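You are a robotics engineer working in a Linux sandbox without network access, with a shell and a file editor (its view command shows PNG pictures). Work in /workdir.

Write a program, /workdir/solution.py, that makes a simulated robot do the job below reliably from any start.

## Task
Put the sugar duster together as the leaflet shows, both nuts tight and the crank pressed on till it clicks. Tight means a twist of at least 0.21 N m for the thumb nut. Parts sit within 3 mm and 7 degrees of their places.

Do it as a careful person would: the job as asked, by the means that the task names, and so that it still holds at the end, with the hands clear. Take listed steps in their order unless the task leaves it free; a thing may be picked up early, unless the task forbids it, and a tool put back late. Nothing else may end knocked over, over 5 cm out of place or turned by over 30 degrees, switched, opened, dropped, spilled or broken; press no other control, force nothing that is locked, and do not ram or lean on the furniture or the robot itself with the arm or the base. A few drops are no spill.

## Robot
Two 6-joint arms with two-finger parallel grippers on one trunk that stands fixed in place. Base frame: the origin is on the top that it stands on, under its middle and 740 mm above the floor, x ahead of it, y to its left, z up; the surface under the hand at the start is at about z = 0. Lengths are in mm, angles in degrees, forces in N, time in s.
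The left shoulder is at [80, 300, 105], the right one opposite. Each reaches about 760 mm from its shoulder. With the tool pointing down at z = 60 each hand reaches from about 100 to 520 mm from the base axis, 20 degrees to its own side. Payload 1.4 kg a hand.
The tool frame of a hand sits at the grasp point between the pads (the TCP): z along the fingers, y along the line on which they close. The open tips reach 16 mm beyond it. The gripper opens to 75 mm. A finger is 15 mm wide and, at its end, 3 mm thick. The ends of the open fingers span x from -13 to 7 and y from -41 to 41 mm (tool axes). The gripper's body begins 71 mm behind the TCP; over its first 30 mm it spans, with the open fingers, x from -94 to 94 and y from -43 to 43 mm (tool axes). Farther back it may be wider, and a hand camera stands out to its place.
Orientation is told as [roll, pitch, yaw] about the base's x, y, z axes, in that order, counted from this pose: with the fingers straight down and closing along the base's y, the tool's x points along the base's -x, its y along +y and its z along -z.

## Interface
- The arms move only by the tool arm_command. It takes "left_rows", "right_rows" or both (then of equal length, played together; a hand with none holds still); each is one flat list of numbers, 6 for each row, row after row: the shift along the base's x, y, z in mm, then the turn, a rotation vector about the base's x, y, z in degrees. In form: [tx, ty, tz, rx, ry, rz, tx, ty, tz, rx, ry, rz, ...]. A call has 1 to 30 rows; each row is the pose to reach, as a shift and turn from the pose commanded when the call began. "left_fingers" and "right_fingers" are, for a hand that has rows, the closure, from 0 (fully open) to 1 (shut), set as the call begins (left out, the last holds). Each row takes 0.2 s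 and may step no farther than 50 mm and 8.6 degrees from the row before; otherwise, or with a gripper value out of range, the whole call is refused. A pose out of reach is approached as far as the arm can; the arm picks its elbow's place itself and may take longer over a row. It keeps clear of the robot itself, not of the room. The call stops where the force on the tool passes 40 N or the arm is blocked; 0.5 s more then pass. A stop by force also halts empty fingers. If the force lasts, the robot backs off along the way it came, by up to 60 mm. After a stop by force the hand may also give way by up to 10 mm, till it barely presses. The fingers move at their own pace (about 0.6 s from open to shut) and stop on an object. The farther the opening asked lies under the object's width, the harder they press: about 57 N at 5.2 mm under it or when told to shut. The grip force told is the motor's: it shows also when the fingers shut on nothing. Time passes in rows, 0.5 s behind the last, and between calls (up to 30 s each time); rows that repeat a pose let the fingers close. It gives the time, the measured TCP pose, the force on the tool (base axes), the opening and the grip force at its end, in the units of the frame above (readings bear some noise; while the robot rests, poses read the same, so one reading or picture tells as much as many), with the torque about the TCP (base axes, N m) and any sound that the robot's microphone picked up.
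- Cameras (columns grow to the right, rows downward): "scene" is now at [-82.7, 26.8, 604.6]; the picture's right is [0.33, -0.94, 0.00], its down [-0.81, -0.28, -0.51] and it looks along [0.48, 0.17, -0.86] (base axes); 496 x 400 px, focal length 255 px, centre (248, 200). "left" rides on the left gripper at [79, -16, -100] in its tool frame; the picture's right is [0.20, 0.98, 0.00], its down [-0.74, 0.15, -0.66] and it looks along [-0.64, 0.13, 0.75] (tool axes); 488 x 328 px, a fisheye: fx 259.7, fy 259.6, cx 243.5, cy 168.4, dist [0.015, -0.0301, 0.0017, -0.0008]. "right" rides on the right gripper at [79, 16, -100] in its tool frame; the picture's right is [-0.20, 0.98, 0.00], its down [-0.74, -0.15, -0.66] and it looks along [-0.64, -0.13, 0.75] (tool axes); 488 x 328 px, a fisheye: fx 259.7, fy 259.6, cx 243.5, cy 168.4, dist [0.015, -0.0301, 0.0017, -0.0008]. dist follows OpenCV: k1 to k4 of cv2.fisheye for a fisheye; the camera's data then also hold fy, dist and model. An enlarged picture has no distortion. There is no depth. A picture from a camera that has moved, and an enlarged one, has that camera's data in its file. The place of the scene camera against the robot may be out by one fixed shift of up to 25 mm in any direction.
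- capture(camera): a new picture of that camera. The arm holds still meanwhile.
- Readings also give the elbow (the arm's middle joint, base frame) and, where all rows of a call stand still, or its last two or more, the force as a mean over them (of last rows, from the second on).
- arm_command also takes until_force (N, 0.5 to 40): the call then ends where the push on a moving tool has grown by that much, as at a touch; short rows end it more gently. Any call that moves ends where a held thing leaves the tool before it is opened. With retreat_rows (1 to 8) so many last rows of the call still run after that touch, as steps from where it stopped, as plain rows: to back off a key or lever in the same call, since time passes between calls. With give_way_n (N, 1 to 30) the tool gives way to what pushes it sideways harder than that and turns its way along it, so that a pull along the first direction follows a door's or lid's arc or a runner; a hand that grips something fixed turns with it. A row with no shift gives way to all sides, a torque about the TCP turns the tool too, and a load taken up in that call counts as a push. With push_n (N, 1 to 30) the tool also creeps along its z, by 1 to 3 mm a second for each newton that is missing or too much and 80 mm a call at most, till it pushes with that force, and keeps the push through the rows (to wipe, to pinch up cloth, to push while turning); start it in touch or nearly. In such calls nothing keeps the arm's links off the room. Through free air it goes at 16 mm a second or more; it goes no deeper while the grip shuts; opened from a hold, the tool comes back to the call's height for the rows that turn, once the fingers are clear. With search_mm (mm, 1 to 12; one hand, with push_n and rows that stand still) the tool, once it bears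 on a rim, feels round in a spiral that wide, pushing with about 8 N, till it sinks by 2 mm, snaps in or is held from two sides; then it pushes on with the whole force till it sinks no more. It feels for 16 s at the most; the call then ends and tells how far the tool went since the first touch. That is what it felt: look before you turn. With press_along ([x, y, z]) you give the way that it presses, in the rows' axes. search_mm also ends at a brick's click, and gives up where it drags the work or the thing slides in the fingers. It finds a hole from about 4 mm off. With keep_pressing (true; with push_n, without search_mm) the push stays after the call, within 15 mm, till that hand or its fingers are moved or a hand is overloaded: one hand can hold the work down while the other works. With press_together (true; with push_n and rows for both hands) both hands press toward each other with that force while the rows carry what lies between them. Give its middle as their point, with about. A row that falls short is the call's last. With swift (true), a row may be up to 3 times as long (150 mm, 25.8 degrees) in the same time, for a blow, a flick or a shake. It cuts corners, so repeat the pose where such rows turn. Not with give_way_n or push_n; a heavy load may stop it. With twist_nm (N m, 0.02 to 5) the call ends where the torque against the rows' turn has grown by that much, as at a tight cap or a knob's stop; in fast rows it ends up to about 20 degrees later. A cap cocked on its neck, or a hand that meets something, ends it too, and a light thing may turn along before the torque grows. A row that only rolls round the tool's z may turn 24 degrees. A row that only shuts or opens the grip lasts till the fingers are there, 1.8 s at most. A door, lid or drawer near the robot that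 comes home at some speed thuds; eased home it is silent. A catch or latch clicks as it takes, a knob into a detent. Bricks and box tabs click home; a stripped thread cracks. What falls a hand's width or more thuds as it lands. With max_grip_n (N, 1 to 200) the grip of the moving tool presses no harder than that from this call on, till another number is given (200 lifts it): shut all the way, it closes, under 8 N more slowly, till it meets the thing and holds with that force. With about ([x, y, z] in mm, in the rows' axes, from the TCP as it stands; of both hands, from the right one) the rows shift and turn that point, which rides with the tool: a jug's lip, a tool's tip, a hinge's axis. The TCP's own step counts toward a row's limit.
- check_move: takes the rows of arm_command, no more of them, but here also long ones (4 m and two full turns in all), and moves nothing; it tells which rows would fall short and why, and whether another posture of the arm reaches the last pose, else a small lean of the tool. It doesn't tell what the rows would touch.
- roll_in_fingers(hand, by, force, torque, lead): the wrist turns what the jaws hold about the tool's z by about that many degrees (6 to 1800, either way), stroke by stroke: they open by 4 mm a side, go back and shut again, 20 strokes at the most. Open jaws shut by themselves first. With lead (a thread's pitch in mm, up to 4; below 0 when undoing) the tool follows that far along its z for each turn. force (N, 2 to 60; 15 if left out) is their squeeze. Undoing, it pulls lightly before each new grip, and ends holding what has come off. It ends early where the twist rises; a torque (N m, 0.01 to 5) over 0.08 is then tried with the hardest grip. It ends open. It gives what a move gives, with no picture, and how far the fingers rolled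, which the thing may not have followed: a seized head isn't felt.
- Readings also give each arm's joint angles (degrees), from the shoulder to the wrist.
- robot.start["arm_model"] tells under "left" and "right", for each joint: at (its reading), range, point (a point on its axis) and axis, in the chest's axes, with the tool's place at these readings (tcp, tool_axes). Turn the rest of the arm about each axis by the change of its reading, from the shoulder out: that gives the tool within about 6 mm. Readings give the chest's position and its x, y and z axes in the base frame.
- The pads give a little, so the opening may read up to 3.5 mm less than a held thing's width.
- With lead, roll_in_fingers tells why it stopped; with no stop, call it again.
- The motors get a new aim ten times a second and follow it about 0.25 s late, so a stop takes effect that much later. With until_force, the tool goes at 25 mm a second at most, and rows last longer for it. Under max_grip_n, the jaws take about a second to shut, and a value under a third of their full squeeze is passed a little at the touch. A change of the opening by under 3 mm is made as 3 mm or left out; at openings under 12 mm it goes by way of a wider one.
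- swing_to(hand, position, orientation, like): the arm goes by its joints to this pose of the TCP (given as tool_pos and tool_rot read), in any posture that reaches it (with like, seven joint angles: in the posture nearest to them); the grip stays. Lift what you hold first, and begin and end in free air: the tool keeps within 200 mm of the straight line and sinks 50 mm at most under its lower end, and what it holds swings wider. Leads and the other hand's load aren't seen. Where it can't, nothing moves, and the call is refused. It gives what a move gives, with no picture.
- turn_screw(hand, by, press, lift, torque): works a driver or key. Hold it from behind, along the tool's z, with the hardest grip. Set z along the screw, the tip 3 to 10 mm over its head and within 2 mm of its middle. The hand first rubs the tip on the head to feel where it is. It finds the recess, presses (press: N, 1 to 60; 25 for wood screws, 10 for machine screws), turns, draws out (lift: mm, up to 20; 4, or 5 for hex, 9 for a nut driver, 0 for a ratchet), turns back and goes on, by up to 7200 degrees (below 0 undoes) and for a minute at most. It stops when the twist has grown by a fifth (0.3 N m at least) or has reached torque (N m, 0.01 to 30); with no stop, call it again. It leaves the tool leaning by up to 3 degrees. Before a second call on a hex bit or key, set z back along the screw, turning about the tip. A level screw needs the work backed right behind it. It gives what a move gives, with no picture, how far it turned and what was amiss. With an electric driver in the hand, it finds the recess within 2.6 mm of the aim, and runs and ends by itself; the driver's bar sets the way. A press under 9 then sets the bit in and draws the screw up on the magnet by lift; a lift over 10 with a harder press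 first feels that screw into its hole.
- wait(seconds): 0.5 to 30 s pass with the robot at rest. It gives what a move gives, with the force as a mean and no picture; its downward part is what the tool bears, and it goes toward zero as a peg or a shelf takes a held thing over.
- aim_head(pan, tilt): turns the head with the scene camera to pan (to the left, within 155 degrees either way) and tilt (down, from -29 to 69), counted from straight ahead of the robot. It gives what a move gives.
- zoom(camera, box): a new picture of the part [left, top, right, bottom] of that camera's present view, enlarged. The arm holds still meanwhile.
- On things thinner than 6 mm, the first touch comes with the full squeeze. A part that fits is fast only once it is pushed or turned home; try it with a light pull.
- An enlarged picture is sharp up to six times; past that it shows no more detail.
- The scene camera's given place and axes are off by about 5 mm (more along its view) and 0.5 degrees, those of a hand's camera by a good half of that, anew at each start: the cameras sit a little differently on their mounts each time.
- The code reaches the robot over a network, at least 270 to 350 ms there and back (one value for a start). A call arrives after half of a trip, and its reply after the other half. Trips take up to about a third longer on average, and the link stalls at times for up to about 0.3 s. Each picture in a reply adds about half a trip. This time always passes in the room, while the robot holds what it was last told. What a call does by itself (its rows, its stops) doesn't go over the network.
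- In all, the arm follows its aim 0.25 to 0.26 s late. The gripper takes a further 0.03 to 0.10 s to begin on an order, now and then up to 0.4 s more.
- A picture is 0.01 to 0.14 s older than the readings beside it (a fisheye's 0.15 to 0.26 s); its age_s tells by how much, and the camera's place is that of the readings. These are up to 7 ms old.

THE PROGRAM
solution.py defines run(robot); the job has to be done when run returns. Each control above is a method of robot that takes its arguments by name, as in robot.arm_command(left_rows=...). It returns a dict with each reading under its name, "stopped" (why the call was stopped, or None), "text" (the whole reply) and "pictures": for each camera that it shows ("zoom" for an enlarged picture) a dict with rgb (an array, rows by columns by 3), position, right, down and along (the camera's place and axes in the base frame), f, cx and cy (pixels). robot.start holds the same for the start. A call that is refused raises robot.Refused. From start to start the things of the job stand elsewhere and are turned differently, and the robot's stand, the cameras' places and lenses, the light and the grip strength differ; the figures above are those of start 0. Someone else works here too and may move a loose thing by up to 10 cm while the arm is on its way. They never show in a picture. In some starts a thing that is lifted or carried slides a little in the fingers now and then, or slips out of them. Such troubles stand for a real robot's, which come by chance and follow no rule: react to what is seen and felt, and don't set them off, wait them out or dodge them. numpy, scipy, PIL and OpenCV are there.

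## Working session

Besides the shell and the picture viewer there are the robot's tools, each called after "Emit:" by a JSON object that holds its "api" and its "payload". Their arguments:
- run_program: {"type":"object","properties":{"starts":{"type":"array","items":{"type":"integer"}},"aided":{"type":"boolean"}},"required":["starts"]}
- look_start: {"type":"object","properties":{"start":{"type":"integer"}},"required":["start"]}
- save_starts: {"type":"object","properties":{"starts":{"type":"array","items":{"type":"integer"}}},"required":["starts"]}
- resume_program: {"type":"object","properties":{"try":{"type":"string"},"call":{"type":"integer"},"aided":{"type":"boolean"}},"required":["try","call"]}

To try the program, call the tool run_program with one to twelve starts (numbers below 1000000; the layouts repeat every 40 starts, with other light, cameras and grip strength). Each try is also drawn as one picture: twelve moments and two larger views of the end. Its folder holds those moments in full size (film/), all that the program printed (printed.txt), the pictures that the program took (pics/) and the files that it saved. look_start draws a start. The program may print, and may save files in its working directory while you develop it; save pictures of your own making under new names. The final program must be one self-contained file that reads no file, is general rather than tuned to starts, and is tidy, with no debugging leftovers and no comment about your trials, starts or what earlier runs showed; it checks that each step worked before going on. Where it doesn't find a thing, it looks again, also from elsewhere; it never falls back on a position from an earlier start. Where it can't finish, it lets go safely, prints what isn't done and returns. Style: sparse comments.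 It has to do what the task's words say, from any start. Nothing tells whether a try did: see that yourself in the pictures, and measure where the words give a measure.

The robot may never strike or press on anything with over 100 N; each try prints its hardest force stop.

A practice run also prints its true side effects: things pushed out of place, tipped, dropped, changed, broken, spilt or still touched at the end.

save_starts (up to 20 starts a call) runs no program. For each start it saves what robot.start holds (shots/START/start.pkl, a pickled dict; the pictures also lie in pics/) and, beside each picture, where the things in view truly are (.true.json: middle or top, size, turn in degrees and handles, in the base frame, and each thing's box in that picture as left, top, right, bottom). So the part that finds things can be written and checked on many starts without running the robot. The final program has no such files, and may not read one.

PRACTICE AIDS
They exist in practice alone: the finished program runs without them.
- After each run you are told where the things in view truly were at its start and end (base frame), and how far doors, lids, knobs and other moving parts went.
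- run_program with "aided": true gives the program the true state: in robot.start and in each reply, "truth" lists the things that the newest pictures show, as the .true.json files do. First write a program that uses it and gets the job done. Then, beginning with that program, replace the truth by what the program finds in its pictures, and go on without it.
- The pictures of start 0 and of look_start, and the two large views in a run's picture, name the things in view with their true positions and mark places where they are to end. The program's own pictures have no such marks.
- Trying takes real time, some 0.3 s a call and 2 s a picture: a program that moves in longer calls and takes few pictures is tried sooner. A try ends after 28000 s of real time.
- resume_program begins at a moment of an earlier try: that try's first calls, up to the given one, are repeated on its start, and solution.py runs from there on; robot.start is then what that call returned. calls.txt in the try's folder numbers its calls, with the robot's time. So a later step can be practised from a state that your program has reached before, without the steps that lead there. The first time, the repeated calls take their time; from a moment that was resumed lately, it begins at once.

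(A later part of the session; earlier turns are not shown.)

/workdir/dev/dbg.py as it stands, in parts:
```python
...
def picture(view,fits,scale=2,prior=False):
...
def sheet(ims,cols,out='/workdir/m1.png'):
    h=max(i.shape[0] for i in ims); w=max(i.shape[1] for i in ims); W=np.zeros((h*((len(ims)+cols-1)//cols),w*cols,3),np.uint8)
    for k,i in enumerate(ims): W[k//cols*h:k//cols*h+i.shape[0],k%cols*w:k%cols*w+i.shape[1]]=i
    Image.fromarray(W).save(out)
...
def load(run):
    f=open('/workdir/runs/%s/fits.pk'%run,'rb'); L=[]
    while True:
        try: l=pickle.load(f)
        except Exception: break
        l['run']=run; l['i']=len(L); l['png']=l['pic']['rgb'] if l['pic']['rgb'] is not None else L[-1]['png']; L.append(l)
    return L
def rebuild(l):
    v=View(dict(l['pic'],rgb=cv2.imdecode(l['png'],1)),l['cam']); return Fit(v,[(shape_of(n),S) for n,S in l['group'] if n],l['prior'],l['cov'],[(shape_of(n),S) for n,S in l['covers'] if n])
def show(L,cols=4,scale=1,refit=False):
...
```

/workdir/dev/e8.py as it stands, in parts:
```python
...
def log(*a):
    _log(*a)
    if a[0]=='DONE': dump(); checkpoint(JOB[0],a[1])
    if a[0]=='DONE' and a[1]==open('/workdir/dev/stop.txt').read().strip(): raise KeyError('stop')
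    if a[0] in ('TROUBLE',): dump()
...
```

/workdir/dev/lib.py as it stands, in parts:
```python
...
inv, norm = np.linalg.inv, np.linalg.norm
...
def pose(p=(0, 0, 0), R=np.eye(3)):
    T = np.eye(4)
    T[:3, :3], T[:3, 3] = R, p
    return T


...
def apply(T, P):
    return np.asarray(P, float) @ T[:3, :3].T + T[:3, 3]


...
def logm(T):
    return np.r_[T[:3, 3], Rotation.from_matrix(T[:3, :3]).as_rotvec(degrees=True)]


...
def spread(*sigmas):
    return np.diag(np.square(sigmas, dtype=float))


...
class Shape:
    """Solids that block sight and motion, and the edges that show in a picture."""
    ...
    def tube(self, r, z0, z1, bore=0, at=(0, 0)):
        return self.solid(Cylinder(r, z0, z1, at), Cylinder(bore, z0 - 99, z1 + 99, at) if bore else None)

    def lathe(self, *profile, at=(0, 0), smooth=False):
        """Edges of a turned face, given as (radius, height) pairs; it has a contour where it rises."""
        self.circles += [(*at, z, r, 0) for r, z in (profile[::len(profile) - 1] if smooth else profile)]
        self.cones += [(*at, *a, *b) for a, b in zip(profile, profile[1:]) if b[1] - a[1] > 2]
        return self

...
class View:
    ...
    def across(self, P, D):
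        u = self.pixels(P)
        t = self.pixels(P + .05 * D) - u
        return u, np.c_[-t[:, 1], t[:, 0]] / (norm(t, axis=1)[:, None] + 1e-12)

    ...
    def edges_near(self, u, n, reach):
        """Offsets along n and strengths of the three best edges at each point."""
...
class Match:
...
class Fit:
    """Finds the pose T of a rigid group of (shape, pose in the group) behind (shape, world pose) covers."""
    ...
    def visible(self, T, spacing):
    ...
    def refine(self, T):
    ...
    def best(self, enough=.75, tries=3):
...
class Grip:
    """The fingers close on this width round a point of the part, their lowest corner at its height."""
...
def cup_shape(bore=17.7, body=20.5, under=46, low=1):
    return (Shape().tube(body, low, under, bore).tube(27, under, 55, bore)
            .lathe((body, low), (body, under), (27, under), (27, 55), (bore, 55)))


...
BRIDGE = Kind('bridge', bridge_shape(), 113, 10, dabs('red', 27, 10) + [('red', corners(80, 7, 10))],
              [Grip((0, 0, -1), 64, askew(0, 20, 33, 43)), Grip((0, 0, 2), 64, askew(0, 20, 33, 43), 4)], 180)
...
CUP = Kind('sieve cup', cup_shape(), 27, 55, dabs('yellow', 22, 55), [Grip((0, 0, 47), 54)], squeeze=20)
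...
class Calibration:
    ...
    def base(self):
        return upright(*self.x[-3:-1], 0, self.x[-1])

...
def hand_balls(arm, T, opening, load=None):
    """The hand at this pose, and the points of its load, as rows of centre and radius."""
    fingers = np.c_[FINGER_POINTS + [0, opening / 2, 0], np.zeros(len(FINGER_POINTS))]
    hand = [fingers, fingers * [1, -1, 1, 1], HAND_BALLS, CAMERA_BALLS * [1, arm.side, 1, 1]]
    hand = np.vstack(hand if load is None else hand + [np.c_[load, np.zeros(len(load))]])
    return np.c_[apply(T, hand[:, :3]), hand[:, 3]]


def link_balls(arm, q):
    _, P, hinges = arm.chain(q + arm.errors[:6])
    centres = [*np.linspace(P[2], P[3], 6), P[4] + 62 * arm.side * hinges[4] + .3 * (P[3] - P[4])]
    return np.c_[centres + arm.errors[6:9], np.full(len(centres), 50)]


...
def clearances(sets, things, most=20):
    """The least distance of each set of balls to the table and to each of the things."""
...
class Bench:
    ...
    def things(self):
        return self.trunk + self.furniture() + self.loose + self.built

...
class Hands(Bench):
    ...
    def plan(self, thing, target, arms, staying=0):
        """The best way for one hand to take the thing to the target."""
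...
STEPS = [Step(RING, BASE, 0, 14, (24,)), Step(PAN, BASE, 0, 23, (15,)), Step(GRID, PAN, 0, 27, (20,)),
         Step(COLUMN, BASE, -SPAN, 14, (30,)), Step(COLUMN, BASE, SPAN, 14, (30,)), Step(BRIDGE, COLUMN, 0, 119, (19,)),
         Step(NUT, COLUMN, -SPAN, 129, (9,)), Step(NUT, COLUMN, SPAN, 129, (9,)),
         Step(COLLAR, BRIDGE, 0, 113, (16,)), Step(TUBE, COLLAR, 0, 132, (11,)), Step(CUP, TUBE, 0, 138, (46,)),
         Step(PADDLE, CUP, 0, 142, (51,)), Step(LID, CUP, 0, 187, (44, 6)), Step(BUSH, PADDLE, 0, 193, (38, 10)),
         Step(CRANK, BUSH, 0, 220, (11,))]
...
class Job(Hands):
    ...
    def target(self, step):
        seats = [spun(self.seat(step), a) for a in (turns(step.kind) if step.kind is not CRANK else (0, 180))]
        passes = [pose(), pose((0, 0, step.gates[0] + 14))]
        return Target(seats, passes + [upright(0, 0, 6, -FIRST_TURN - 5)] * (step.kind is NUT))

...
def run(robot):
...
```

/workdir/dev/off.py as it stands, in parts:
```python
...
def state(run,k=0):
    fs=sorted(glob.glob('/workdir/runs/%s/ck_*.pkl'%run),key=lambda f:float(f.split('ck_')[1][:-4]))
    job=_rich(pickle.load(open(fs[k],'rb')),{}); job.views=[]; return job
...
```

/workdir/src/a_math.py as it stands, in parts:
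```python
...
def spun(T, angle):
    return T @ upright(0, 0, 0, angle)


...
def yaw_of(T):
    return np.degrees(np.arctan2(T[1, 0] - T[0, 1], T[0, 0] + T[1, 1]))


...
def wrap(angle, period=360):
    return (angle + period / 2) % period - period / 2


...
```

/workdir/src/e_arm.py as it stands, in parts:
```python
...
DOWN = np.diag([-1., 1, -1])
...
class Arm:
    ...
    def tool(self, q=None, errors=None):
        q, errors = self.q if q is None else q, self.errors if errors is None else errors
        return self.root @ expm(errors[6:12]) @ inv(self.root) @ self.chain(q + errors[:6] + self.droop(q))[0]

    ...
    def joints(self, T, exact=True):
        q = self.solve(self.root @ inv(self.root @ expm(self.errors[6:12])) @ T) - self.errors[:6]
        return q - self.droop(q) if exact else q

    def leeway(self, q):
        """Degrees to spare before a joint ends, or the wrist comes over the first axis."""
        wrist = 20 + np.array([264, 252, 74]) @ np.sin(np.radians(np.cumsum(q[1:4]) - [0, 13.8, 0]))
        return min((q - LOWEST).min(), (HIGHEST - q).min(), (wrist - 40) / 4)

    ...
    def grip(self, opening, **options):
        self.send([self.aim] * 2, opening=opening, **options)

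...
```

```bash
cd /workdir && for d in runs/02[3-9]* runs/03[0-3]*; do grep -A6 "^sieve cup \(left\|right\)" $d/log.txt 2>/dev/null | grep "opening" | sed "s|^|$d |"; done | head; grep -h -A6 "^hopper tube \(left\|right\)" runs/040_*/log.txt | grep opening | head -5;  grep -h -A9 "^lid \(left\|right\)" runs/040_*/log.txt | grep opening | head -5; python3 - <<'EOF'
import json,glob
f=sorted(glob.glob('/workdir/shots/0/pics/*scene*.true.json'))[0]
d=json.load(open(f)); 
for t in (d if isinstance(d,list) else d.get('things',d)):
    if 'cup' in t['name'] or 'tube' in t['name']: print(t)
EOF
grep -n "squeeze" /tmp/src_034/*.py dev/e*.py | head
```

```text
runs/032_start2   opening 51.0 54
  opening 46.8 48
  opening 46.8 48
  opening 46.5 48
  opening 46.2 48
  opening 52.4 54
  opening 52.7 54
  opening 51.3 54
  opening 52.2 54
  opening 52.8 54
{'name': 'hopper tube', 'centre': [85.0, -72.0, 26.0], 'size': [48.0, 47.0, 52.0], 'yaw': -3.0, 'tilt': 0, 'foot_top_z': [0.0, 52.0], 'box': [304, 278, 332, 306]}
{'name': 'sieve cup', 'centre': [269.0, -206.0, 32.0], 'size': [54.0, 53.0, 55.0], 'yaw': 77.0, 'tilt': 0, 'foot_top_z': [4.0, 59.0], 'box': [375, 220, 407, 247]}
/tmp/src_034/d_parts.py:26:    squeeze: float = 200
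/tmp/src_034/d_parts.py:151:CUP = Kind('sieve cup', cup_shape(), 27, 55, dabs('yellow', 22, 55), [Grip((0, 0, 47), 54)], squeeze=20)
/tmp/src_034/i_hands.py:132:        arm.grip(0, max_grip_n=kind.squeeze)
```

```bash
cd /workdir && cat > /tmp/v.py <<'EOF'
import sys; sys.path.insert(0,'/workdir/dev')
from dbg import *
L=load('040_start7'); S=[l for l in L if 1384<l['t']<1452 and l['group'][0][0] in('CUP','TUBE')]
print([(l['i'],round(l['t']),l['group'][0][0]) for l in S])
show(S[:9],3)
EOF
python3 /tmp/v.py
```

```text
[(139, 1392, 'CUP'), (141, 1399, 'CUP'), (142, 1399, 'TUBE'), (143, 1403, 'CUP'), (144, 1403, 'TUBE'), (146, 1440, 'CUP'), (148, 1445, 'CUP'), (149, 1451, 'CUP')]
```

View /workdir/m1.png

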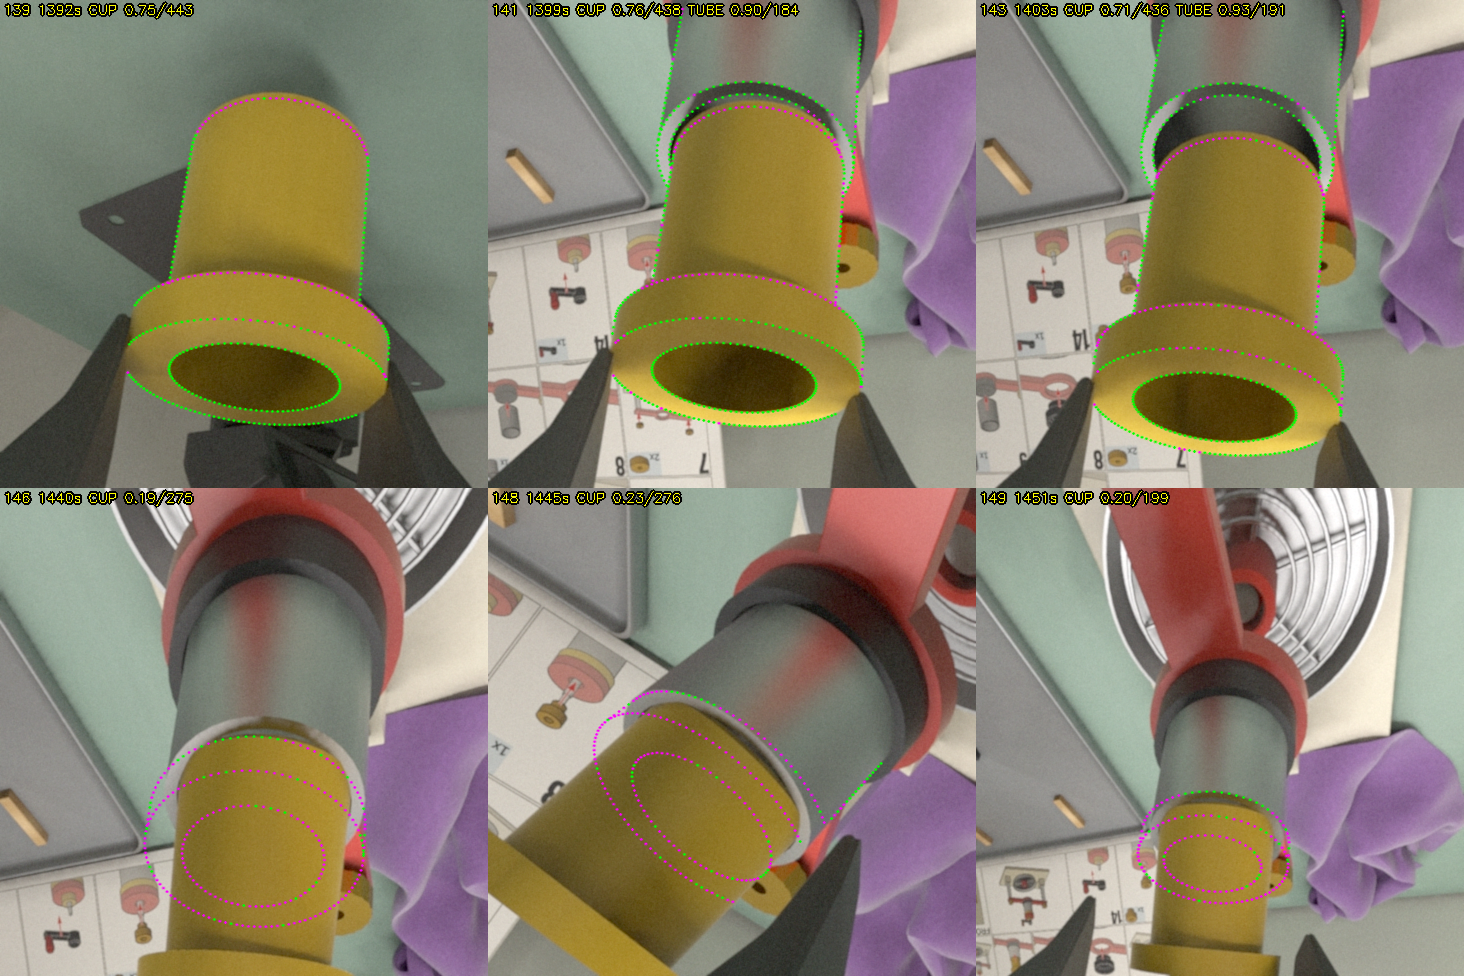

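```bash
cd /workdir && cat > /tmp/v.py <<'EOF'
import sys; sys.path.insert(0,'/workdir/dev')
from dbg import *
import lib
ims=[]
for run in('040_start7','040_start16','040_start5','040_start11'):
    L=load(run); S=[l for l in L if l['group'][0][0]=='CUP' and l['tag']=='sieve cup' and l['share']>.6][:5]
    for k,l in enumerate(S):
        f=rebuild(l); out=[]
        for low in(1,0,-1,-2):
            f.group=[(cup_shape(low=low),pose())]; f2=Fit(f.view,f.group,l['T'],spread(3,3,3,3,3,.01),f.covers); m=f2.refine(l['T'])
            out.append('%.2f %s'%(m.share,logm(inv(l['T'])@m.T)[[0,1,2,4]].round(1)))
        f2=Fit(f.view,[(CUP.shape,pose())],l['T'],spread(3,3,3,3,3,.01),f.covers); m=f2.best(.9,8)
        print(run[4:],l['i'],'d %.0f'%norm((l['cam']-l['T'])[:3,3]),*out,'| best %.2f'%m.share,logm(inv(l['T'])@m.T).round(1))
        if k in(1,2) and len(ims)<4: ims.append(picture(f.view,[(f2,m)],1.5))
sheet(ims,2)
EOF
python3 /tmp/v.py
```

```text
start7 137 d 185 0.98 [ 0.  -0.   0.1  0. ] 0.94 [-0.2 -0.3 -0.   0.1] 0.89 [ 0.1  0.   0.1 -0. ] 0.88 [ 0.1  0.1  0.1 -0. ] | best 0.98 [ 0.  -0.   0.1 -0.1  0.  -0. ]
start7 138 d 178 0.98 [ 0. -0.  0. -0.] 0.91 [ 0.1  0.1  0.  -0.1] 0.89 [ 0.2  0.3  0.1 -0.1] 0.88 [ 0.2  0.3  0.1 -0.1] | best 0.98 [ 0. -0.  0. -0. -0. -0.]
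start7 139 d 168 0.75 [ 0.1  0.  -0.  -0. ] 0.81 [-0.1 -0.   0.   0. ] 0.84 [ 0.8  0.2 -0.2 -0.3] 0.66 [ 0.4  0.  -0.1 -0.5] | best 0.75 [ 0.1  0.  -0.   0.  -0.   0. ]
start7 141 d 172 0.75 [ 0.2  0.  -0.1 -0. ] 0.77 [-0.7 -0.2  0.2  0.3] 0.86 [ 0.5 -0.  -0.2 -0.1] 0.77 [ 0.2  0.  -0.1  0. ] | best 0.75 [ 0.2  0.  -0.1 -0.  -0.  -0. ]
start7 143 d 173 0.71 [ 0.  0. -0. -0.] 0.72 [-0.9 -0.3  0.3  0.2] 0.80 [ 0.2 -0.  -0.1 -0. ] 0.66 [ 0.9 -0.  -0.3 -0.3] | best 0.72 [ 0.  0. -0.  0. -0. -0.]
start16 127 d 186 0.98 [-0. -0.  0.  0.] 0.93 [-0.1  0.1  0.1  0. ] 0.90 [-0.1  0.2  0.1  0. ] 0.88 [-0.1  0.2  0.1  0.1] | best 0.98 [-0.  -0.   0.  -0.1  0.   0. ]
start16 129 d 176 0.98 [-0. -0. -0.  0.] 0.90 [-0.1  0.2  0.1  0. ] 0.88 [-0.1  0.3  0.1  0.1] 0.87 [-0.1  0.3  0.1  0.1] | best 0.98 [-0. -0. -0.  0.  0. -0.]
start16 130 d 162 0.77 [ 0.  0. -0. -0.] 0.88 [-0.3 -0.1  0.1  0.1] 0.85 [ 0.7  0.1 -0.2 -0.2] 0.77 [ 0.1  0.  -0.  -0. ] | best 0.78 [ 0.  0. -0.  0. -0.  0.]
start16 132 d 163 0.78 [ 0.  0. -0. -0.] 0.90 [-0.5 -0.1  0.1  0.2] 0.87 [ 0.5  0.  -0.1 -0.1] 0.77 [ 0.1  0.  -0.  -0. ] | best 0.78 [ 0.  0. -0.  0. -0.  0.]
start16 134 d 163 0.80 [-0. -0.  0.  0.] 0.84 [-0.3 -0.1  0.1  0.1] 0.87 [ 0.5  0.  -0.2 -0.2] 0.78 [ 0.  0. -0. -0.] | best 0.80 [-0. -0.  0. -0.  0. -0.]
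start5 140 d 194 0.98 [-0.  -0.1  0.  -0. ] 0.94 [-0.1  0.   0.1  0. ] 0.90 [-0.   0.   0.1 -0. ] 0.87 [-0.2  0.   0.1  0.1] | best 0.98 [-0.  -0.1  0.  -0.1 -0.   0. ]
start5 142 d 183 0.99 [-0.  0.  0.  0.] 0.95 [-0.  0.  0.  0.] 0.88 [-0.2  0.1  0.1  0.1] 0.88 [-0.2  0.1  0.1  0.1] | best 0.99 [-0.  0.  0.  0.  0. -0.]
start5 143 d 172 0.75 [ 0.1 -0.  -0.  -0. ] 0.84 [-0.4  0.   0.1  0.1] 0.85 [ 0.4 -0.1 -0.1 -0.1] 0.75 [ 0.1 -0.  -0.  -0. ] | best 0.75 [ 0.1 -0.  -0.  -0.  -0.   0. ]
start5 145 d 172 0.76 [ 0. -0. -0. -0.] 0.76 [-0.8 -0.   0.3  0.2] 0.87 [ 0.1 -0.  -0.  -0. ] 0.76 [ 0.1 -0.  -0.  -0. ] | best 0.76 [ 0. -0. -0. -0. -0. -0.]
start5 147 d 172 0.77 [ 0. -0. -0. -0.] 0.82 [-0.5  0.1  0.2  0.1] 0.88 [ 0. -0. -0. -0.] 0.76 [ 0.1 -0.  -0.  -0. ] | best 0.77 [ 0. -0. -0. -0. -0. -0.]
start11 145 d 177 0.89 [-0.1 -0.4 -0.   0.2] 0.89 [-0.1 -0.4 -0.   0.2] 0.88 [-0.1 -0.5 -0.   0.2] 0.88 [-0.1 -0.4 -0.   0.2] | best 0.89 [-0.1 -0.4 -0.  -0.3  0.2 -0. ]
start11 147 d 170 0.90 [-0.  -0.1 -0.   0. ] 0.88 [-0. -0. -0.  0.] 0.87 [-0.  -0.1 -0.   0. ] 0.87 [-0. -0. -0.  0.] | best 0.90 [-0.  -0.1 -0.  -0.   0.  -0. ]
start11 148 d 157 0.73 [ 0.1  0.  -0.  -0. ] 0.85 [-0.5 -0.   0.1  0. ] 0.79 [ 0.6  0.1 -0.1 -0.1] 0.72 [ 0.1  0.  -0.  -0. ] | best 0.73 [ 0.1  0.  -0.   0.  -0.   0. ]
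start11 150 d 157 0.76 [ 0. -0. -0. -0.] 0.81 [-0.2 -0.   0.   0. ] 0.84 [ 0.5 -0.  -0.1 -0.1] 0.78 [ 2.3  0.1 -0.4 -0.2] | best 0.76 [ 0.  0. -0.  0. -0. -0.]
start11 152 d 157 0.72 [ 0.1  0.  -0.  -0. ] 0.77 [-0.7 -0.1  0.1  0.1] 0.83 [ 0.3  0.  -0.1 -0. ] 0.72 [ 0.2  0.  -0.  -0. ] | best 0.74 [-0.3 -0.1  0.  -0.   0.   0. ]
```

View /workdir/m1.png

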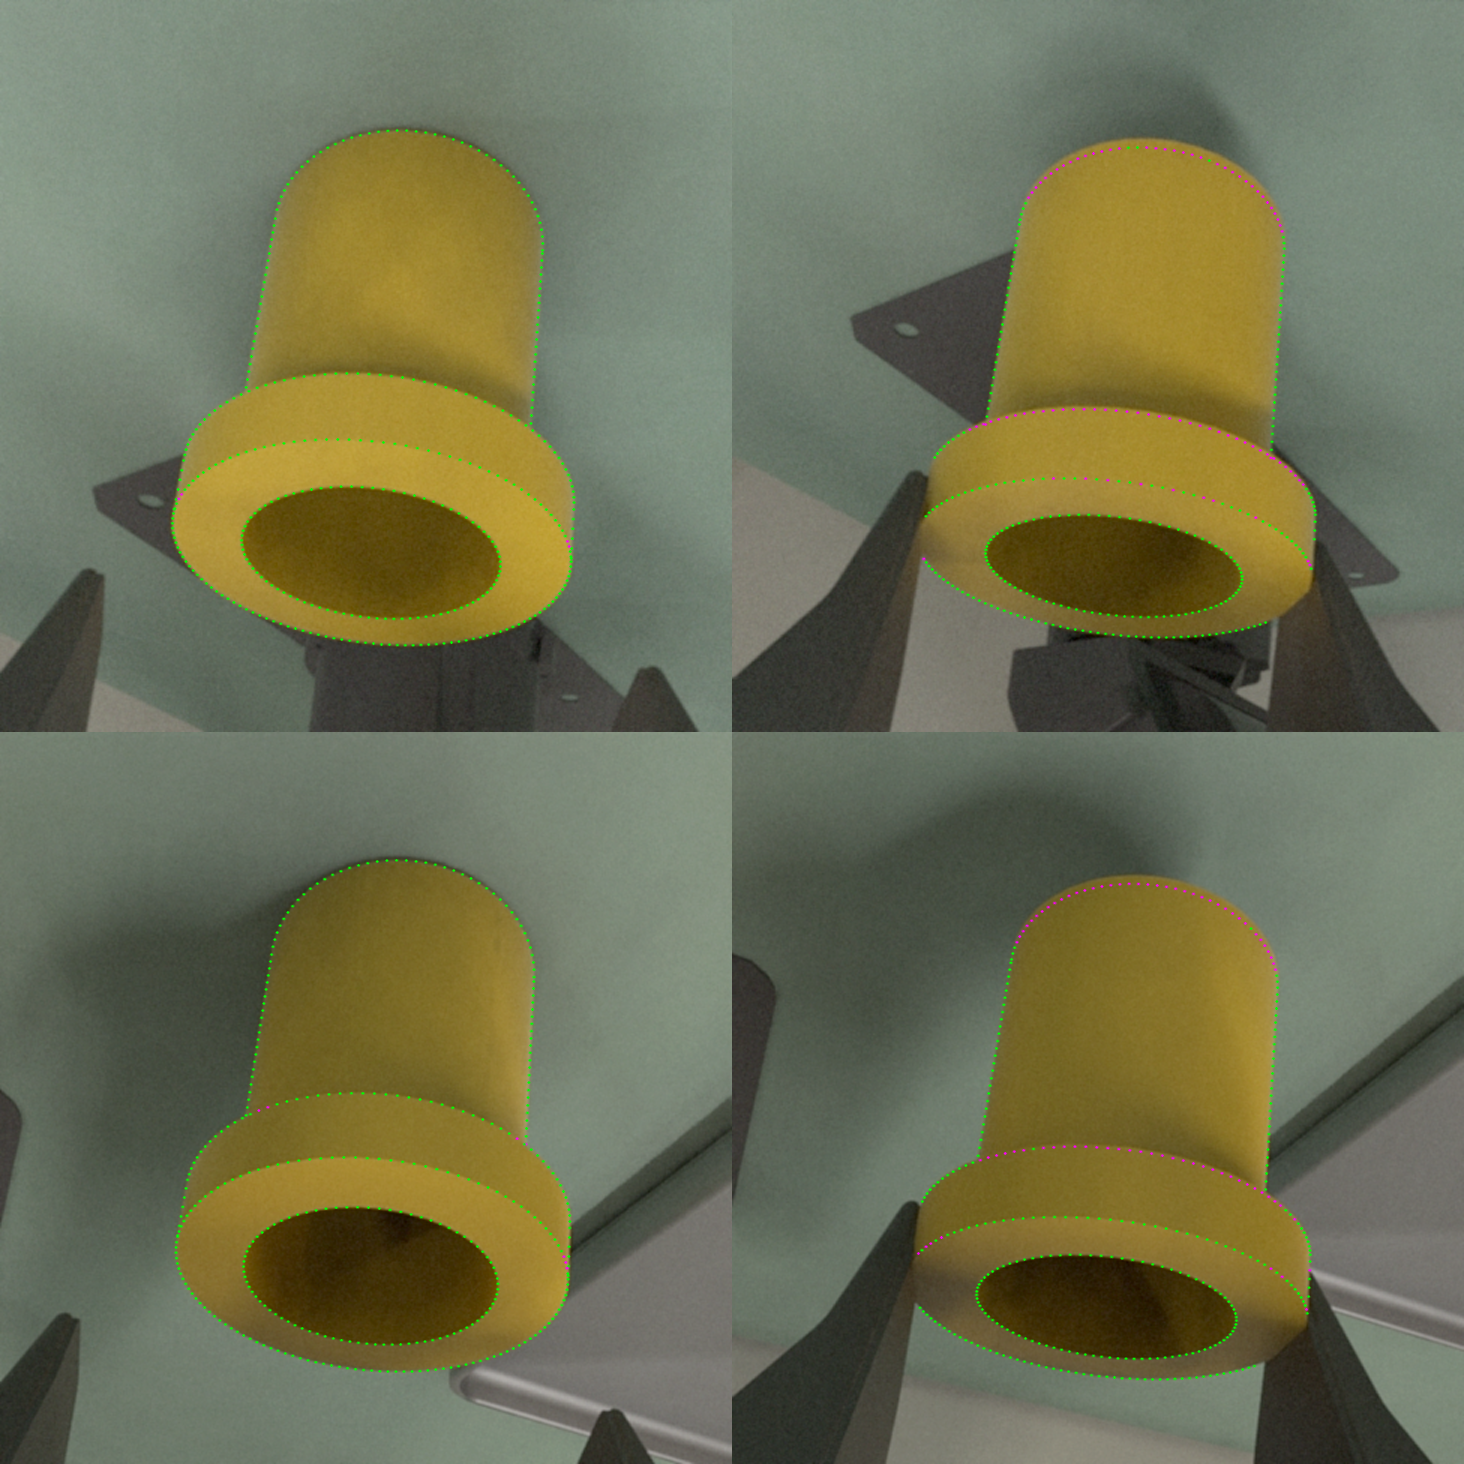

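```bash
cd /workdir && cat > /tmp/v.py <<'EOF'
import sys,re,glob; sys.path.insert(0,'/workdir/dev')
from dbg import *
import lib
from scipy.optimize import minimize
top=Shape().tube(27,46,55,17.7).lathe((27,46),(27,55),(17.7,55))
body=Shape().tube(20.5,1,46,17.7).lathe((20.5,1),(20.5,46))
def cost(f,T):
    P,D=f.visible(T,4); u,n=f.view.across(apply(T,P),D@T[:3,:3].T); off,_=f.view.edges_near(u,n,3); e=np.abs(off).min(1); return np.mean(np.minimum(e,1.5)**2)
for run in('040_start7','040_start16','040_start5','040_start11','040_start9','040_start4'):
    L=load(run); S=[l for l in L if l['group'][0][0]=='CUP' and l['tag']=='sieve cup' and .6<l['share']<.85][:2]
    op=re.findall(r'opening ([\d.]+) 54',open('/workdir/runs/%s/log.txt'%run).read())[0]
    for l in S[:1]:
        f=rebuild(l); res=[]
        for a in np.arange(0,.045,.01):
          for b in (0,.5,1):
            for c in (0,1):
                grp=[(top,np.diag([1+a*b,1-a,1,1])),(body,np.diag([1+a*b*c,1-a*c,1,1]))]
                f2=Fit(f.view,grp,l['prior'],spread(3,3,3,2,3,.01),f.covers); m=max([f2.refine(l['T']),f2.refine(l['prior'])],key=lambda m:m.share)
                res.append((cost(f2,m.T),a,b,c,m.share,logm(inv(l['prior'])@m.T).round(1)))
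        res.sort(key=lambda r:r[0])
        for r in res[:3]: print(run[4:],op,'cost %.3f squash %.3f bulge %.1f body %d share %.2f'%r[:5],r[5])
EOF
python3 /tmp/v.py; python3 - <<'EOF'
import glob,re,collections,numpy as np
np.set_printoptions(precision=2,suppress=True,linewidth=200)
R=collections.defaultdict(list)
for d in glob.glob('/workdir/runs/040_*'):
    k=None
    for l in open(d+'/log.txt'):
        m=re.match(r'([a-z ]+) (left|right) cost',l)
        if m: k=m[1]
        m=re.match(r'  load ([\d.]+)/\d+ \[(.*)\]',l)
        if m and k: R[k].append([float(m[1])]+[float(x) for x in m[2].split()]); k=None
for k,v in R.items(): print('%-14s'%k,len(v),np.median(v,0),np.std(v,0)[1:4])
EOF
```

```text
start7 51.8 cost 0.159 squash 0.020 bulge 0.5 body 1 share 0.96 [ 0.8  1.7 -0.7 -0.1  0.1  0. ]
start7 51.8 cost 0.166 squash 0.020 bulge 0.0 body 1 share 0.96 [ 0.6  1.7 -0.6 -0.1  0.   0. ]
start7 51.8 cost 0.189 squash 0.020 bulge 1.0 body 1 share 0.96 [ 1.   1.7 -0.8 -0.1  0.3  0. ]
start16 51.3 cost 0.111 squash 0.020 bulge 0.5 body 1 share 0.98 [-0.1  0.6  1.1  0.2  0.5  0. ]
start16 51.3 cost 0.124 squash 0.020 bulge 0.0 body 1 share 0.97 [-0.3  0.6  1.2  0.2  0.3  0. ]
start16 51.3 cost 0.195 squash 0.020 bulge 1.0 body 1 share 0.93 [-0.1  0.6  1.   0.2  0.7  0. ]
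start5 51.2 cost 0.095 squash 0.020 bulge 0.5 body 1 share 0.98 [ 0.4 -1.   0.  -0.   0.1 -0. ]
start5 51.2 cost 0.101 squash 0.020 bulge 0.0 body 1 share 0.98 [ 0.2 -1.   0.2 -0.  -0.  -0. ]
start5 51.2 cost 0.111 squash 0.020 bulge 1.0 body 1 share 0.98 [ 0.6 -1.  -0.1 -0.   0.3 -0. ]
start11 51.5 cost 0.142 squash 0.020 bulge 1.0 body 1 share 0.96 [-0.7  1.3  2.4  0.2  0.3  0. ]
start11 51.5 cost 0.160 squash 0.020 bulge 0.5 body 1 share 0.95 [-0.8  1.3  2.4  0.2  0.2  0. ]
start11 51.5 cost 0.178 squash 0.020 bulge 0.0 body 1 share 0.95 [-1.   1.3  2.5  0.2  0.1  0. ]
start9 51.3 cost 0.080 squash 0.020 bulge 0.5 body 1 share 0.98 [ 1.1 -0.8  0.   0.   0.1  0. ]
start9 51.3 cost 0.083 squash 0.020 bulge 0.0 body 1 share 0.97 [ 0.9 -0.8  0.1  0.  -0.1  0. ]
start9 51.3 cost 0.126 squash 0.020 bulge 1.0 body 1 share 0.97 [ 1.1 -0.8 -0.   0.   0.3 -0. ]
start4 51.8 cost 0.138 squash 0.020 bulge 1.0 body 1 share 0.96 [-0.6  0.2 -2.8 -0.1  0.2  0. ]
start4 51.8 cost 0.154 squash 0.020 bulge 0.5 body 1 share 0.95 [-0.8  0.2 -2.8 -0.1  0.1  0. ]
start4 51.8 cost 0.163 squash 0.020 bulge 0.0 body 1 share 0.94 [-0.9  0.2 -2.8 -0.1  0.1  0. ]
bearing ring   12 [ 0.93 -0.1  -0.14  0.05  0.05  0.05  0.  ] [0.43 0.77 0.31]
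catch pan      13 [ 0.88  0.2  -0.09  0.1   0.07 -0.04  0.  ] [0.48 0.61 0.37]
wire grid      12 [ 0.77 -0.46 -0.18  0.12  0.23  0.38  0.  ] [0.67 0.77 0.69]
column         25 [ 0.81  0.4   0.28 -0.21  0.34 -0.04 -0.07] [1.1  0.69 2.75]
bridge         12 [ 0.75  1.16 -0.15  0.1  -0.03 -0.35 -0.99] [0.7  0.99 0.55]
thumb nut      18 [ 0.93  0.06 -0.12  0.03 -0.03  0.03  0.  ] [0.84 0.7  0.49]
spout collar   9 [ 0.74  0.3   0.09  0.   -0.08 -0.06  0.  ] [0.38 0.73 0.4 ]
hopper tube    9 [ 0.9   0.19  0.1   0.05 -0.05 -0.04  0.  ] [0.79 0.6  0.52]
sieve cup      9 [ 0.76  2.9   0.6  -0.84  0.01 -0.18  0.  ] [1.35 1.16 1.31]
paddle         7 [ 0.86  0.67  0.57  0.53  0.2  -0.11  0.02] [0.79 0.63 0.58]
lid            7 [0.97 0.16 0.08 0.8  0.01 0.   0.  ] [0.4  0.61 0.15]
bush           8 [ 0.93  0.2  -0.05  0.43  0.01  0.05  0.  ] [0.71 0.66 0.64]
crank          7 [ 0.82  0.56 -0.04  0.92  0.03  0.11 -0.03] [0.52 0.77 0.38]
```

```bash
cd /workdir && cat > /tmp/v.py <<'EOF'
import sys; sys.path.insert(0,'/workdir/dev')
from dbg import *
ims=[]
for run in('040_start18','040_start19'):
    L=load(run); S=[l for l in L if l['tag']=='bridge' and l['group'][0][0] in('BRIDGE','COLUMN') and l['share']>.55]
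    print([(l['i'],l['group'][0][0]) for l in S])
    B=[l for l in S if l['group'][0][0]=='BRIDGE']
    for b in (B[1],B[4]) if run=='040_start18' else (B[3],B[4]):
        same=[l for l in S if l['png'] is b['png']]
        ims.append(picture(rebuild(b).view,[(rebuild(l),Match(l['T'])) for l in same],1.6))
sheet(ims,2)
EOF
python3 /tmp/v.py
```

```text
[(51, 'BRIDGE'), (56, 'BRIDGE'), (57, 'BRIDGE'), (59, 'BRIDGE'), (60, 'COLUMN'), (61, 'COLUMN'), (62, 'BRIDGE'), (63, 'COLUMN'), (64, 'COLUMN'), (72, 'BRIDGE'), (75, 'BRIDGE'), (82, 'BRIDGE'), (86, 'BRIDGE'), (89, 'BRIDGE'), (96, 'BRIDGE')]
[(55, 'BRIDGE'), (60, 'BRIDGE'), (61, 'BRIDGE'), (63, 'BRIDGE'), (64, 'COLUMN'), (65, 'COLUMN'), (66, 'BRIDGE'), (67, 'COLUMN'), (68, 'COLUMN')]
```

View /workdir/m1.png

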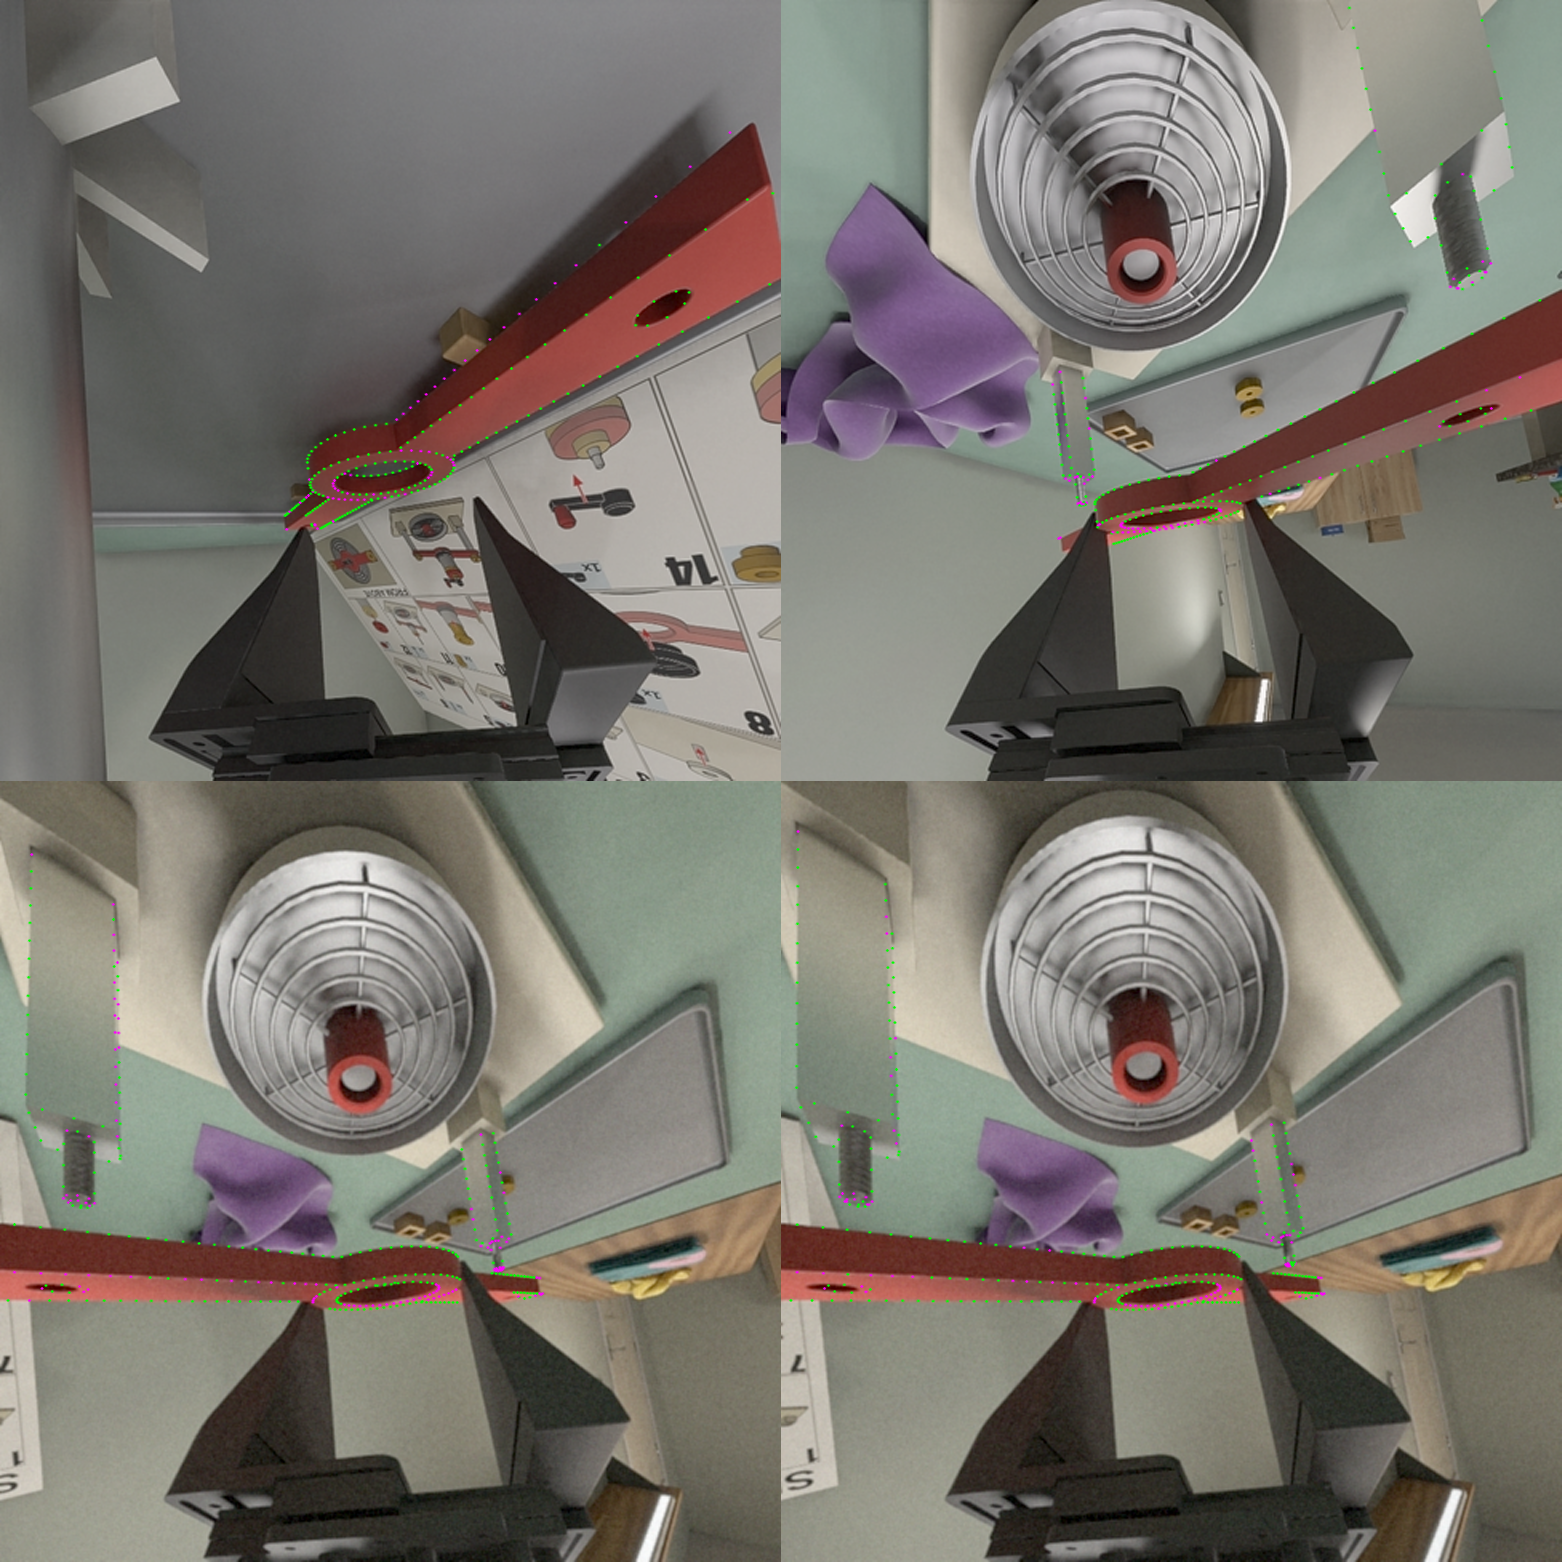

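```bash
cd /workdir && cat dev/off.py; cat > /tmp/b.py <<'EOF'
import sys,glob,re; sys.path.insert(0,'/workdir/dev')
from off import *
import off
G=off.__dict__
for s in (1,4,5,7,9,11,12,15,16,17,18,19):
    run='040_start%d'%s
    t=[float(l.split()[-1]) for l in open('/workdir/runs/%s/log.txt'%run) if l.startswith('CHECKPOINT column')][-1]
    print(s,t)
EOF
python3 /tmp/b.py | head -3
```

```text
import sys,os,glob,pickle,time
os.makedirs('/tmp/off',exist_ok=True); os.chdir('/tmp/off')
exec(compile(open('/workdir/dev/lib.py').read(),'lib','exec')); exec(compile(open('/workdir/dev/drv.py').read(),'drv','exec'))
def log(*a): print(*a)
def state(run,k=0):
    fs=sorted(glob.glob('/workdir/runs/%s/ck_*.pkl'%run),key=lambda f:float(f.split('ck_')[1][:-4]))
    job=_rich(pickle.load(open(fs[k],'rb')),{}); job.views=[]; return job
def tilt_of(G): return np.degrees(np.arcsin(np.clip(-G[2,0],-1,1)))
def told(p): return p and '%s t%.0f o%.0f c%.1f'%(p.arm.hand[0],tilt_of(p.tool),p.opening,p.cost)
def why(job,thing,Ts,arm,opening,heights):
    kind=thing.kind; others=[t for t in job.things() if t is not thing]; grip=kind.grips[0]; out=[]
    for tilt in sorted(TILTS):
        best=(-99,'far')
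        for T in Ts:
          for az in grip.azimuths:
            G=grip.tool(az,tilt); qs=[arm.joints(raised(T@G,h)) for h in heights]
            if min(arm.leeway(q) for q in qs)>3:
                g=clearances([np.vstack([balls(arm,q,opening) for q in qs]+[balls(arm,qs[0],grip.width)])],others)[0]
                best=max(best,(g.min(),(['table']+[t.kind.name for t in others])[g.argmin()]))
        if best[1]!='far': out.append('%d:%.1f %s'%(tilt,*best))
    print(kind.name,arm.hand,'; '.join(out))
import json
from PIL import Image
def pic(path):
    d=json.load(open(path.replace('.png','.json'))); d['rgb']=np.array(Image.open(path).convert('RGB')); return d
def head(job,path):
    p=pic(path); return View(p,pose(job.head_shift+p['position'],axes(p['right'],p['down'],p['along'])))
def scatter(panels,out='/workdir/m1.png',cols=3,S=360):
    ims=[]
    for x,y,c,label in panels:
        im=np.full((S,S,3),255,np.uint8); x,y=np.array(x,float),np.array(y,float); c=np.zeros(len(x)) if c is None else (np.array(c,float)-min(c))/(np.ptp(c)+1e-9)
        for a,b,k in zip(x,y,c): cv2.circle(im,(int(20+(S-30)*(a-x.min())/np.ptp(x)),int(S-25-(S-45)*(b-y.min())/np.ptp(y))),2,(int(255*k),0,int(255*(1-k))),-1)
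        cv2.putText(im,'%s x %.1f..%.1f y %.1f..%.1f'%(label,x.min(),x.max(),y.min(),y.max()),(2,12),0,.36,(0,0,0),1); cv2.rectangle(im,(0,0),(S-1,S-1),(0,0,0)); ims.append(im)
    while len(ims)%cols: ims.append(ims[0]*0)
    Image.fromarray(np.vstack([np.hstack(ims[i:i+cols]) for i in range(0,len(ims),cols)])).save(out)
1 439.4
4 640.3
5 509.7
```

```bash
cd /workdir && cat > /tmp/b.py <<'EOF'
exec(open('/workdir/dev/off.py').read())
ARMG=[Grip((s*46,0,0),26,(0,180)) for s in(-1,1)]
RINGG=BRIDGE.grips[0]
ALL=TILTS
for s in (1,4,5,7,9,11,12,15,16,17,18,19):
    job=state('040_start%d'%s,6); b=[t for t in job.loose if t.kind is BRIDGE][0]; tg=job.target(STEPS[5]); out=[]
    others=[t for t in job.things() if t is not b]; arm=job.arms[1]
    for name,grips in(('ring',[RINGG]),('arm',ARMG)):
        BRIDGE.grips=grips; o=[]
        for t in(8,15,22,27,31,35,39,43):
            TILTS=(t,); p=job.plan(b,tg,job.arms)
            if p: o.append('%s%d/%d:%.0f'%(p.arm.hand[0],t,wrap(yaw_of(p.tool@pose(R=DOWN)),180),p.cost))
        out.append(name+' '+' '.join(o))
    print(s,job.base.T[:2,3].round(),'%.0f'%yaw_of(job.base.T),' | '.join(out))
EOF
time python3 /tmp/b.py
```

```text
1 [354.  90.] 82 ring r39/-43:9 r43/-43:8 | arm 
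4 [356. -44.] 176 ring r39/43:9 r43/43:7 | arm 
5 [ 329. -196.] 131 ring  | arm 
7 [346. 170.] 178 ring l39/43:9 l43/43:8 | arm 
9 [360. 186.] 21 ring l39/33:20 r43/43:8 | arm 
11 [313. 185.] 104 ring r39/-43:9 r43/-43:14 | arm 
12 [ 327. -184.] 157 ring r39/43:8 r43/43:7 | arm 
15 [ 306. -216.] 176 ring r39/43:8 r43/43:8 | arm 
16 [353. 178.] 82 ring l39/43:8 r43/-43:7 | arm 
17 [ 357. -179.] 6 ring r39/43:9 r43/43:8 | arm 
18 [367. 184.] 32 ring r43/43:11 | arm 
19 [350.  88.] 96 ring r39/-43:8 r43/-43:7 | arm 
real	0m13.894s
user	0m13.782s
sys	0m0.096s
```

```bash
cd /workdir && cat > /tmp/b.py <<'EOF'
exec(open('/workdir/dev/off.py').read())
for s in (4,12,18):
    job=state('040_start%d'%s,6); b=[t for t in job.loose if t.kind is BRIDGE][0]; arm=job.arms[1]; others=[t for t in job.things() if t is not b]
    print(s,(inv(job.room.T)@b.T)[:3,3],b.T[:3,3])
    for name,grip in(('ring',BRIDGE.grips[0]),('arm',Grip((46,0,0),26,(0,180)))):
      for t in(0,15,31):
        o=[]
        for az in sorted(grip.azimuths):
          best=[]
          for a in(0,180):
            T=spun(b.T,a)@grip.tool(az,t); q=arm.joints(T); op=min(75,grip.width+12)
            gh=clearances([hand_balls(arm,T,op)],others)[0]; gl=clearances([link_balls(arm,q)],others)[0]
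            best.append((min(arm.leeway(q),gh.min(),gl.min()),'%d: lw%.0f h%.0f%s l%.0f'%(az,arm.leeway(q),gh.min(),(['table']+[x.kind.name for x in others])[gh.argmin()][:3],gl.min())))
          o.append(max(best)[1])
        print('  ',name,t,' | '.join(o))
EOF
time python3 /tmp/b.py; ls runs/040_start4/film | head -20
```

```text
4 [118.   0.  12.] [ 471.06 -309.36   12.  ]
   ring 0 -43: lw-6 h-22roo l-0 | -33: lw5 h-13roo l-6 | -20: lw18 h-1hop l-15 | 0: lw31 h-1hop l-30 | 20: lw10 h-1hop l-15 | 33: lw-4 h0hop l-6 | 43: lw-14 h2roo l-0
   ring 15 -43: lw42 h-29roo l-21 | -33: lw39 h-25roo l-23 | -20: lw36 h-17roo l-26 | 0: lw31 h-1hop l-29 | 20: lw37 h-17roo l-25 | 33: lw40 h-25roo l-22 | 43: lw43 h-29roo l-21
   ring 31 -43: lw57 h-6roo l19 | -33: lw50 h-7roo l8 | -20: lw38 h-4roo l-8 | 0: lw24 h-1hop l-32 | 20: lw44 h-4roo l-7 | 33: lw53 h-7roo l9 | 43: lw59 h-6roo l20
   arm 0 0: lw29 h6hop l-28 | 180: lw24 h11hop l-30
   arm 15 0: lw32 h9hop l-27 | 180: lw25 h12tab l-30
   arm 31 0: lw31 h10hop l-30 | 180: lw17 h12tab l-32
12 [118.   0.  12.] [ 494.73 -510.39   12.  ]
   ring 0 -43: lw12 h-22roo l8 | -33: lw10 h-13roo l2 | -20: lw7 h-1hop l-7 | 0: lw-2 h-1hop l-22 | 20: lw-13 h-1hop l-12 | 33: lw-27 h0hop l-2 | 43: lw-38 h2roo l4
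   ring 15 -43: lw14 h-29roo l-19 | -33: lw10 h-25roo l-21 | -20: lw5 h-17roo l-23 | 0: lw17 h-1hop l-20 | 20: lw23 h-17roo l-16 | 33: lw26 h-25roo l-14 | 43: lw28 h-29roo l-13
   ring 31 -43: lw21 h-6roo l18 | -33: lw11 h-7roo l8 | -20: lw-6 h-4roo l-6 | 0: lw30 h-1hop l-20 | 20: lw46 h-4roo l6 | 33: lw53 h-7roo l20 | 43: lw56 h-6roo l20
   arm 0 0: lw-8 h11hop l-3 | 180: lw3 h12hop l-24
   arm 15 0: lw11 h12hop l-17 | 180: lw-16 h12hop l-15
   arm 31 0: lw30 h12hop l-16 | 180: lw29 h10hop l-24
18 [118.   0.  12.] [ 480.39 -112.63   12.  ]
   ring 0 -43: lw-34 h-22roo l4 | -33: lw-23 h-13roo l-2 | -20: lw-9 h-1hop l-12 | 0: lw10 h-1hop l-22 | 20: lw14 h-1hop l-7 | 33: lw17 h-1hop l2 | 43: lw12 h2hop l8
   ring 15 -43: lw33 h-29roo l-13 | -33: lw31 h-25roo l-14 | -20: lw28 h-17roo l-16 | 0: lw22 h-1hop l-20 | 20: lw12 h-17roo l-23 | 33: lw17 h-25roo l-21 | 43: lw5 h-21roo l-28
   ring 31 -43: lw59 h-6roo l20 | -33: lw55 h-7roo l20 | -20: lw47 h-4roo l5 | 0: lw32 h-1hop l-21 | 20: lw6 h-4roo l-6 | 33: lw18 h-7roo l8 | 43: lw28 h-6roo l19
   arm 0 0: lw-3 h6hop l-19 | 180: lw7 h11hop l-24
   arm 15 0: lw19 h10hop l-17 | 180: lw23 h11hop l-23
   arm 31 0: lw33 h10hop l-17 | 180: lw-24 h10hop l-7
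00_0s.png
01_82s.png
02_143s.png
03_235s.png
04_370s.png
05_575s.png
06_794s.png
07_1095s.png
08_1350s.png
09_1662s.png
10_1941s.png
11_2302s.png
real	0m1.262s
user	0m1.214s
sys	0m0.132s
```

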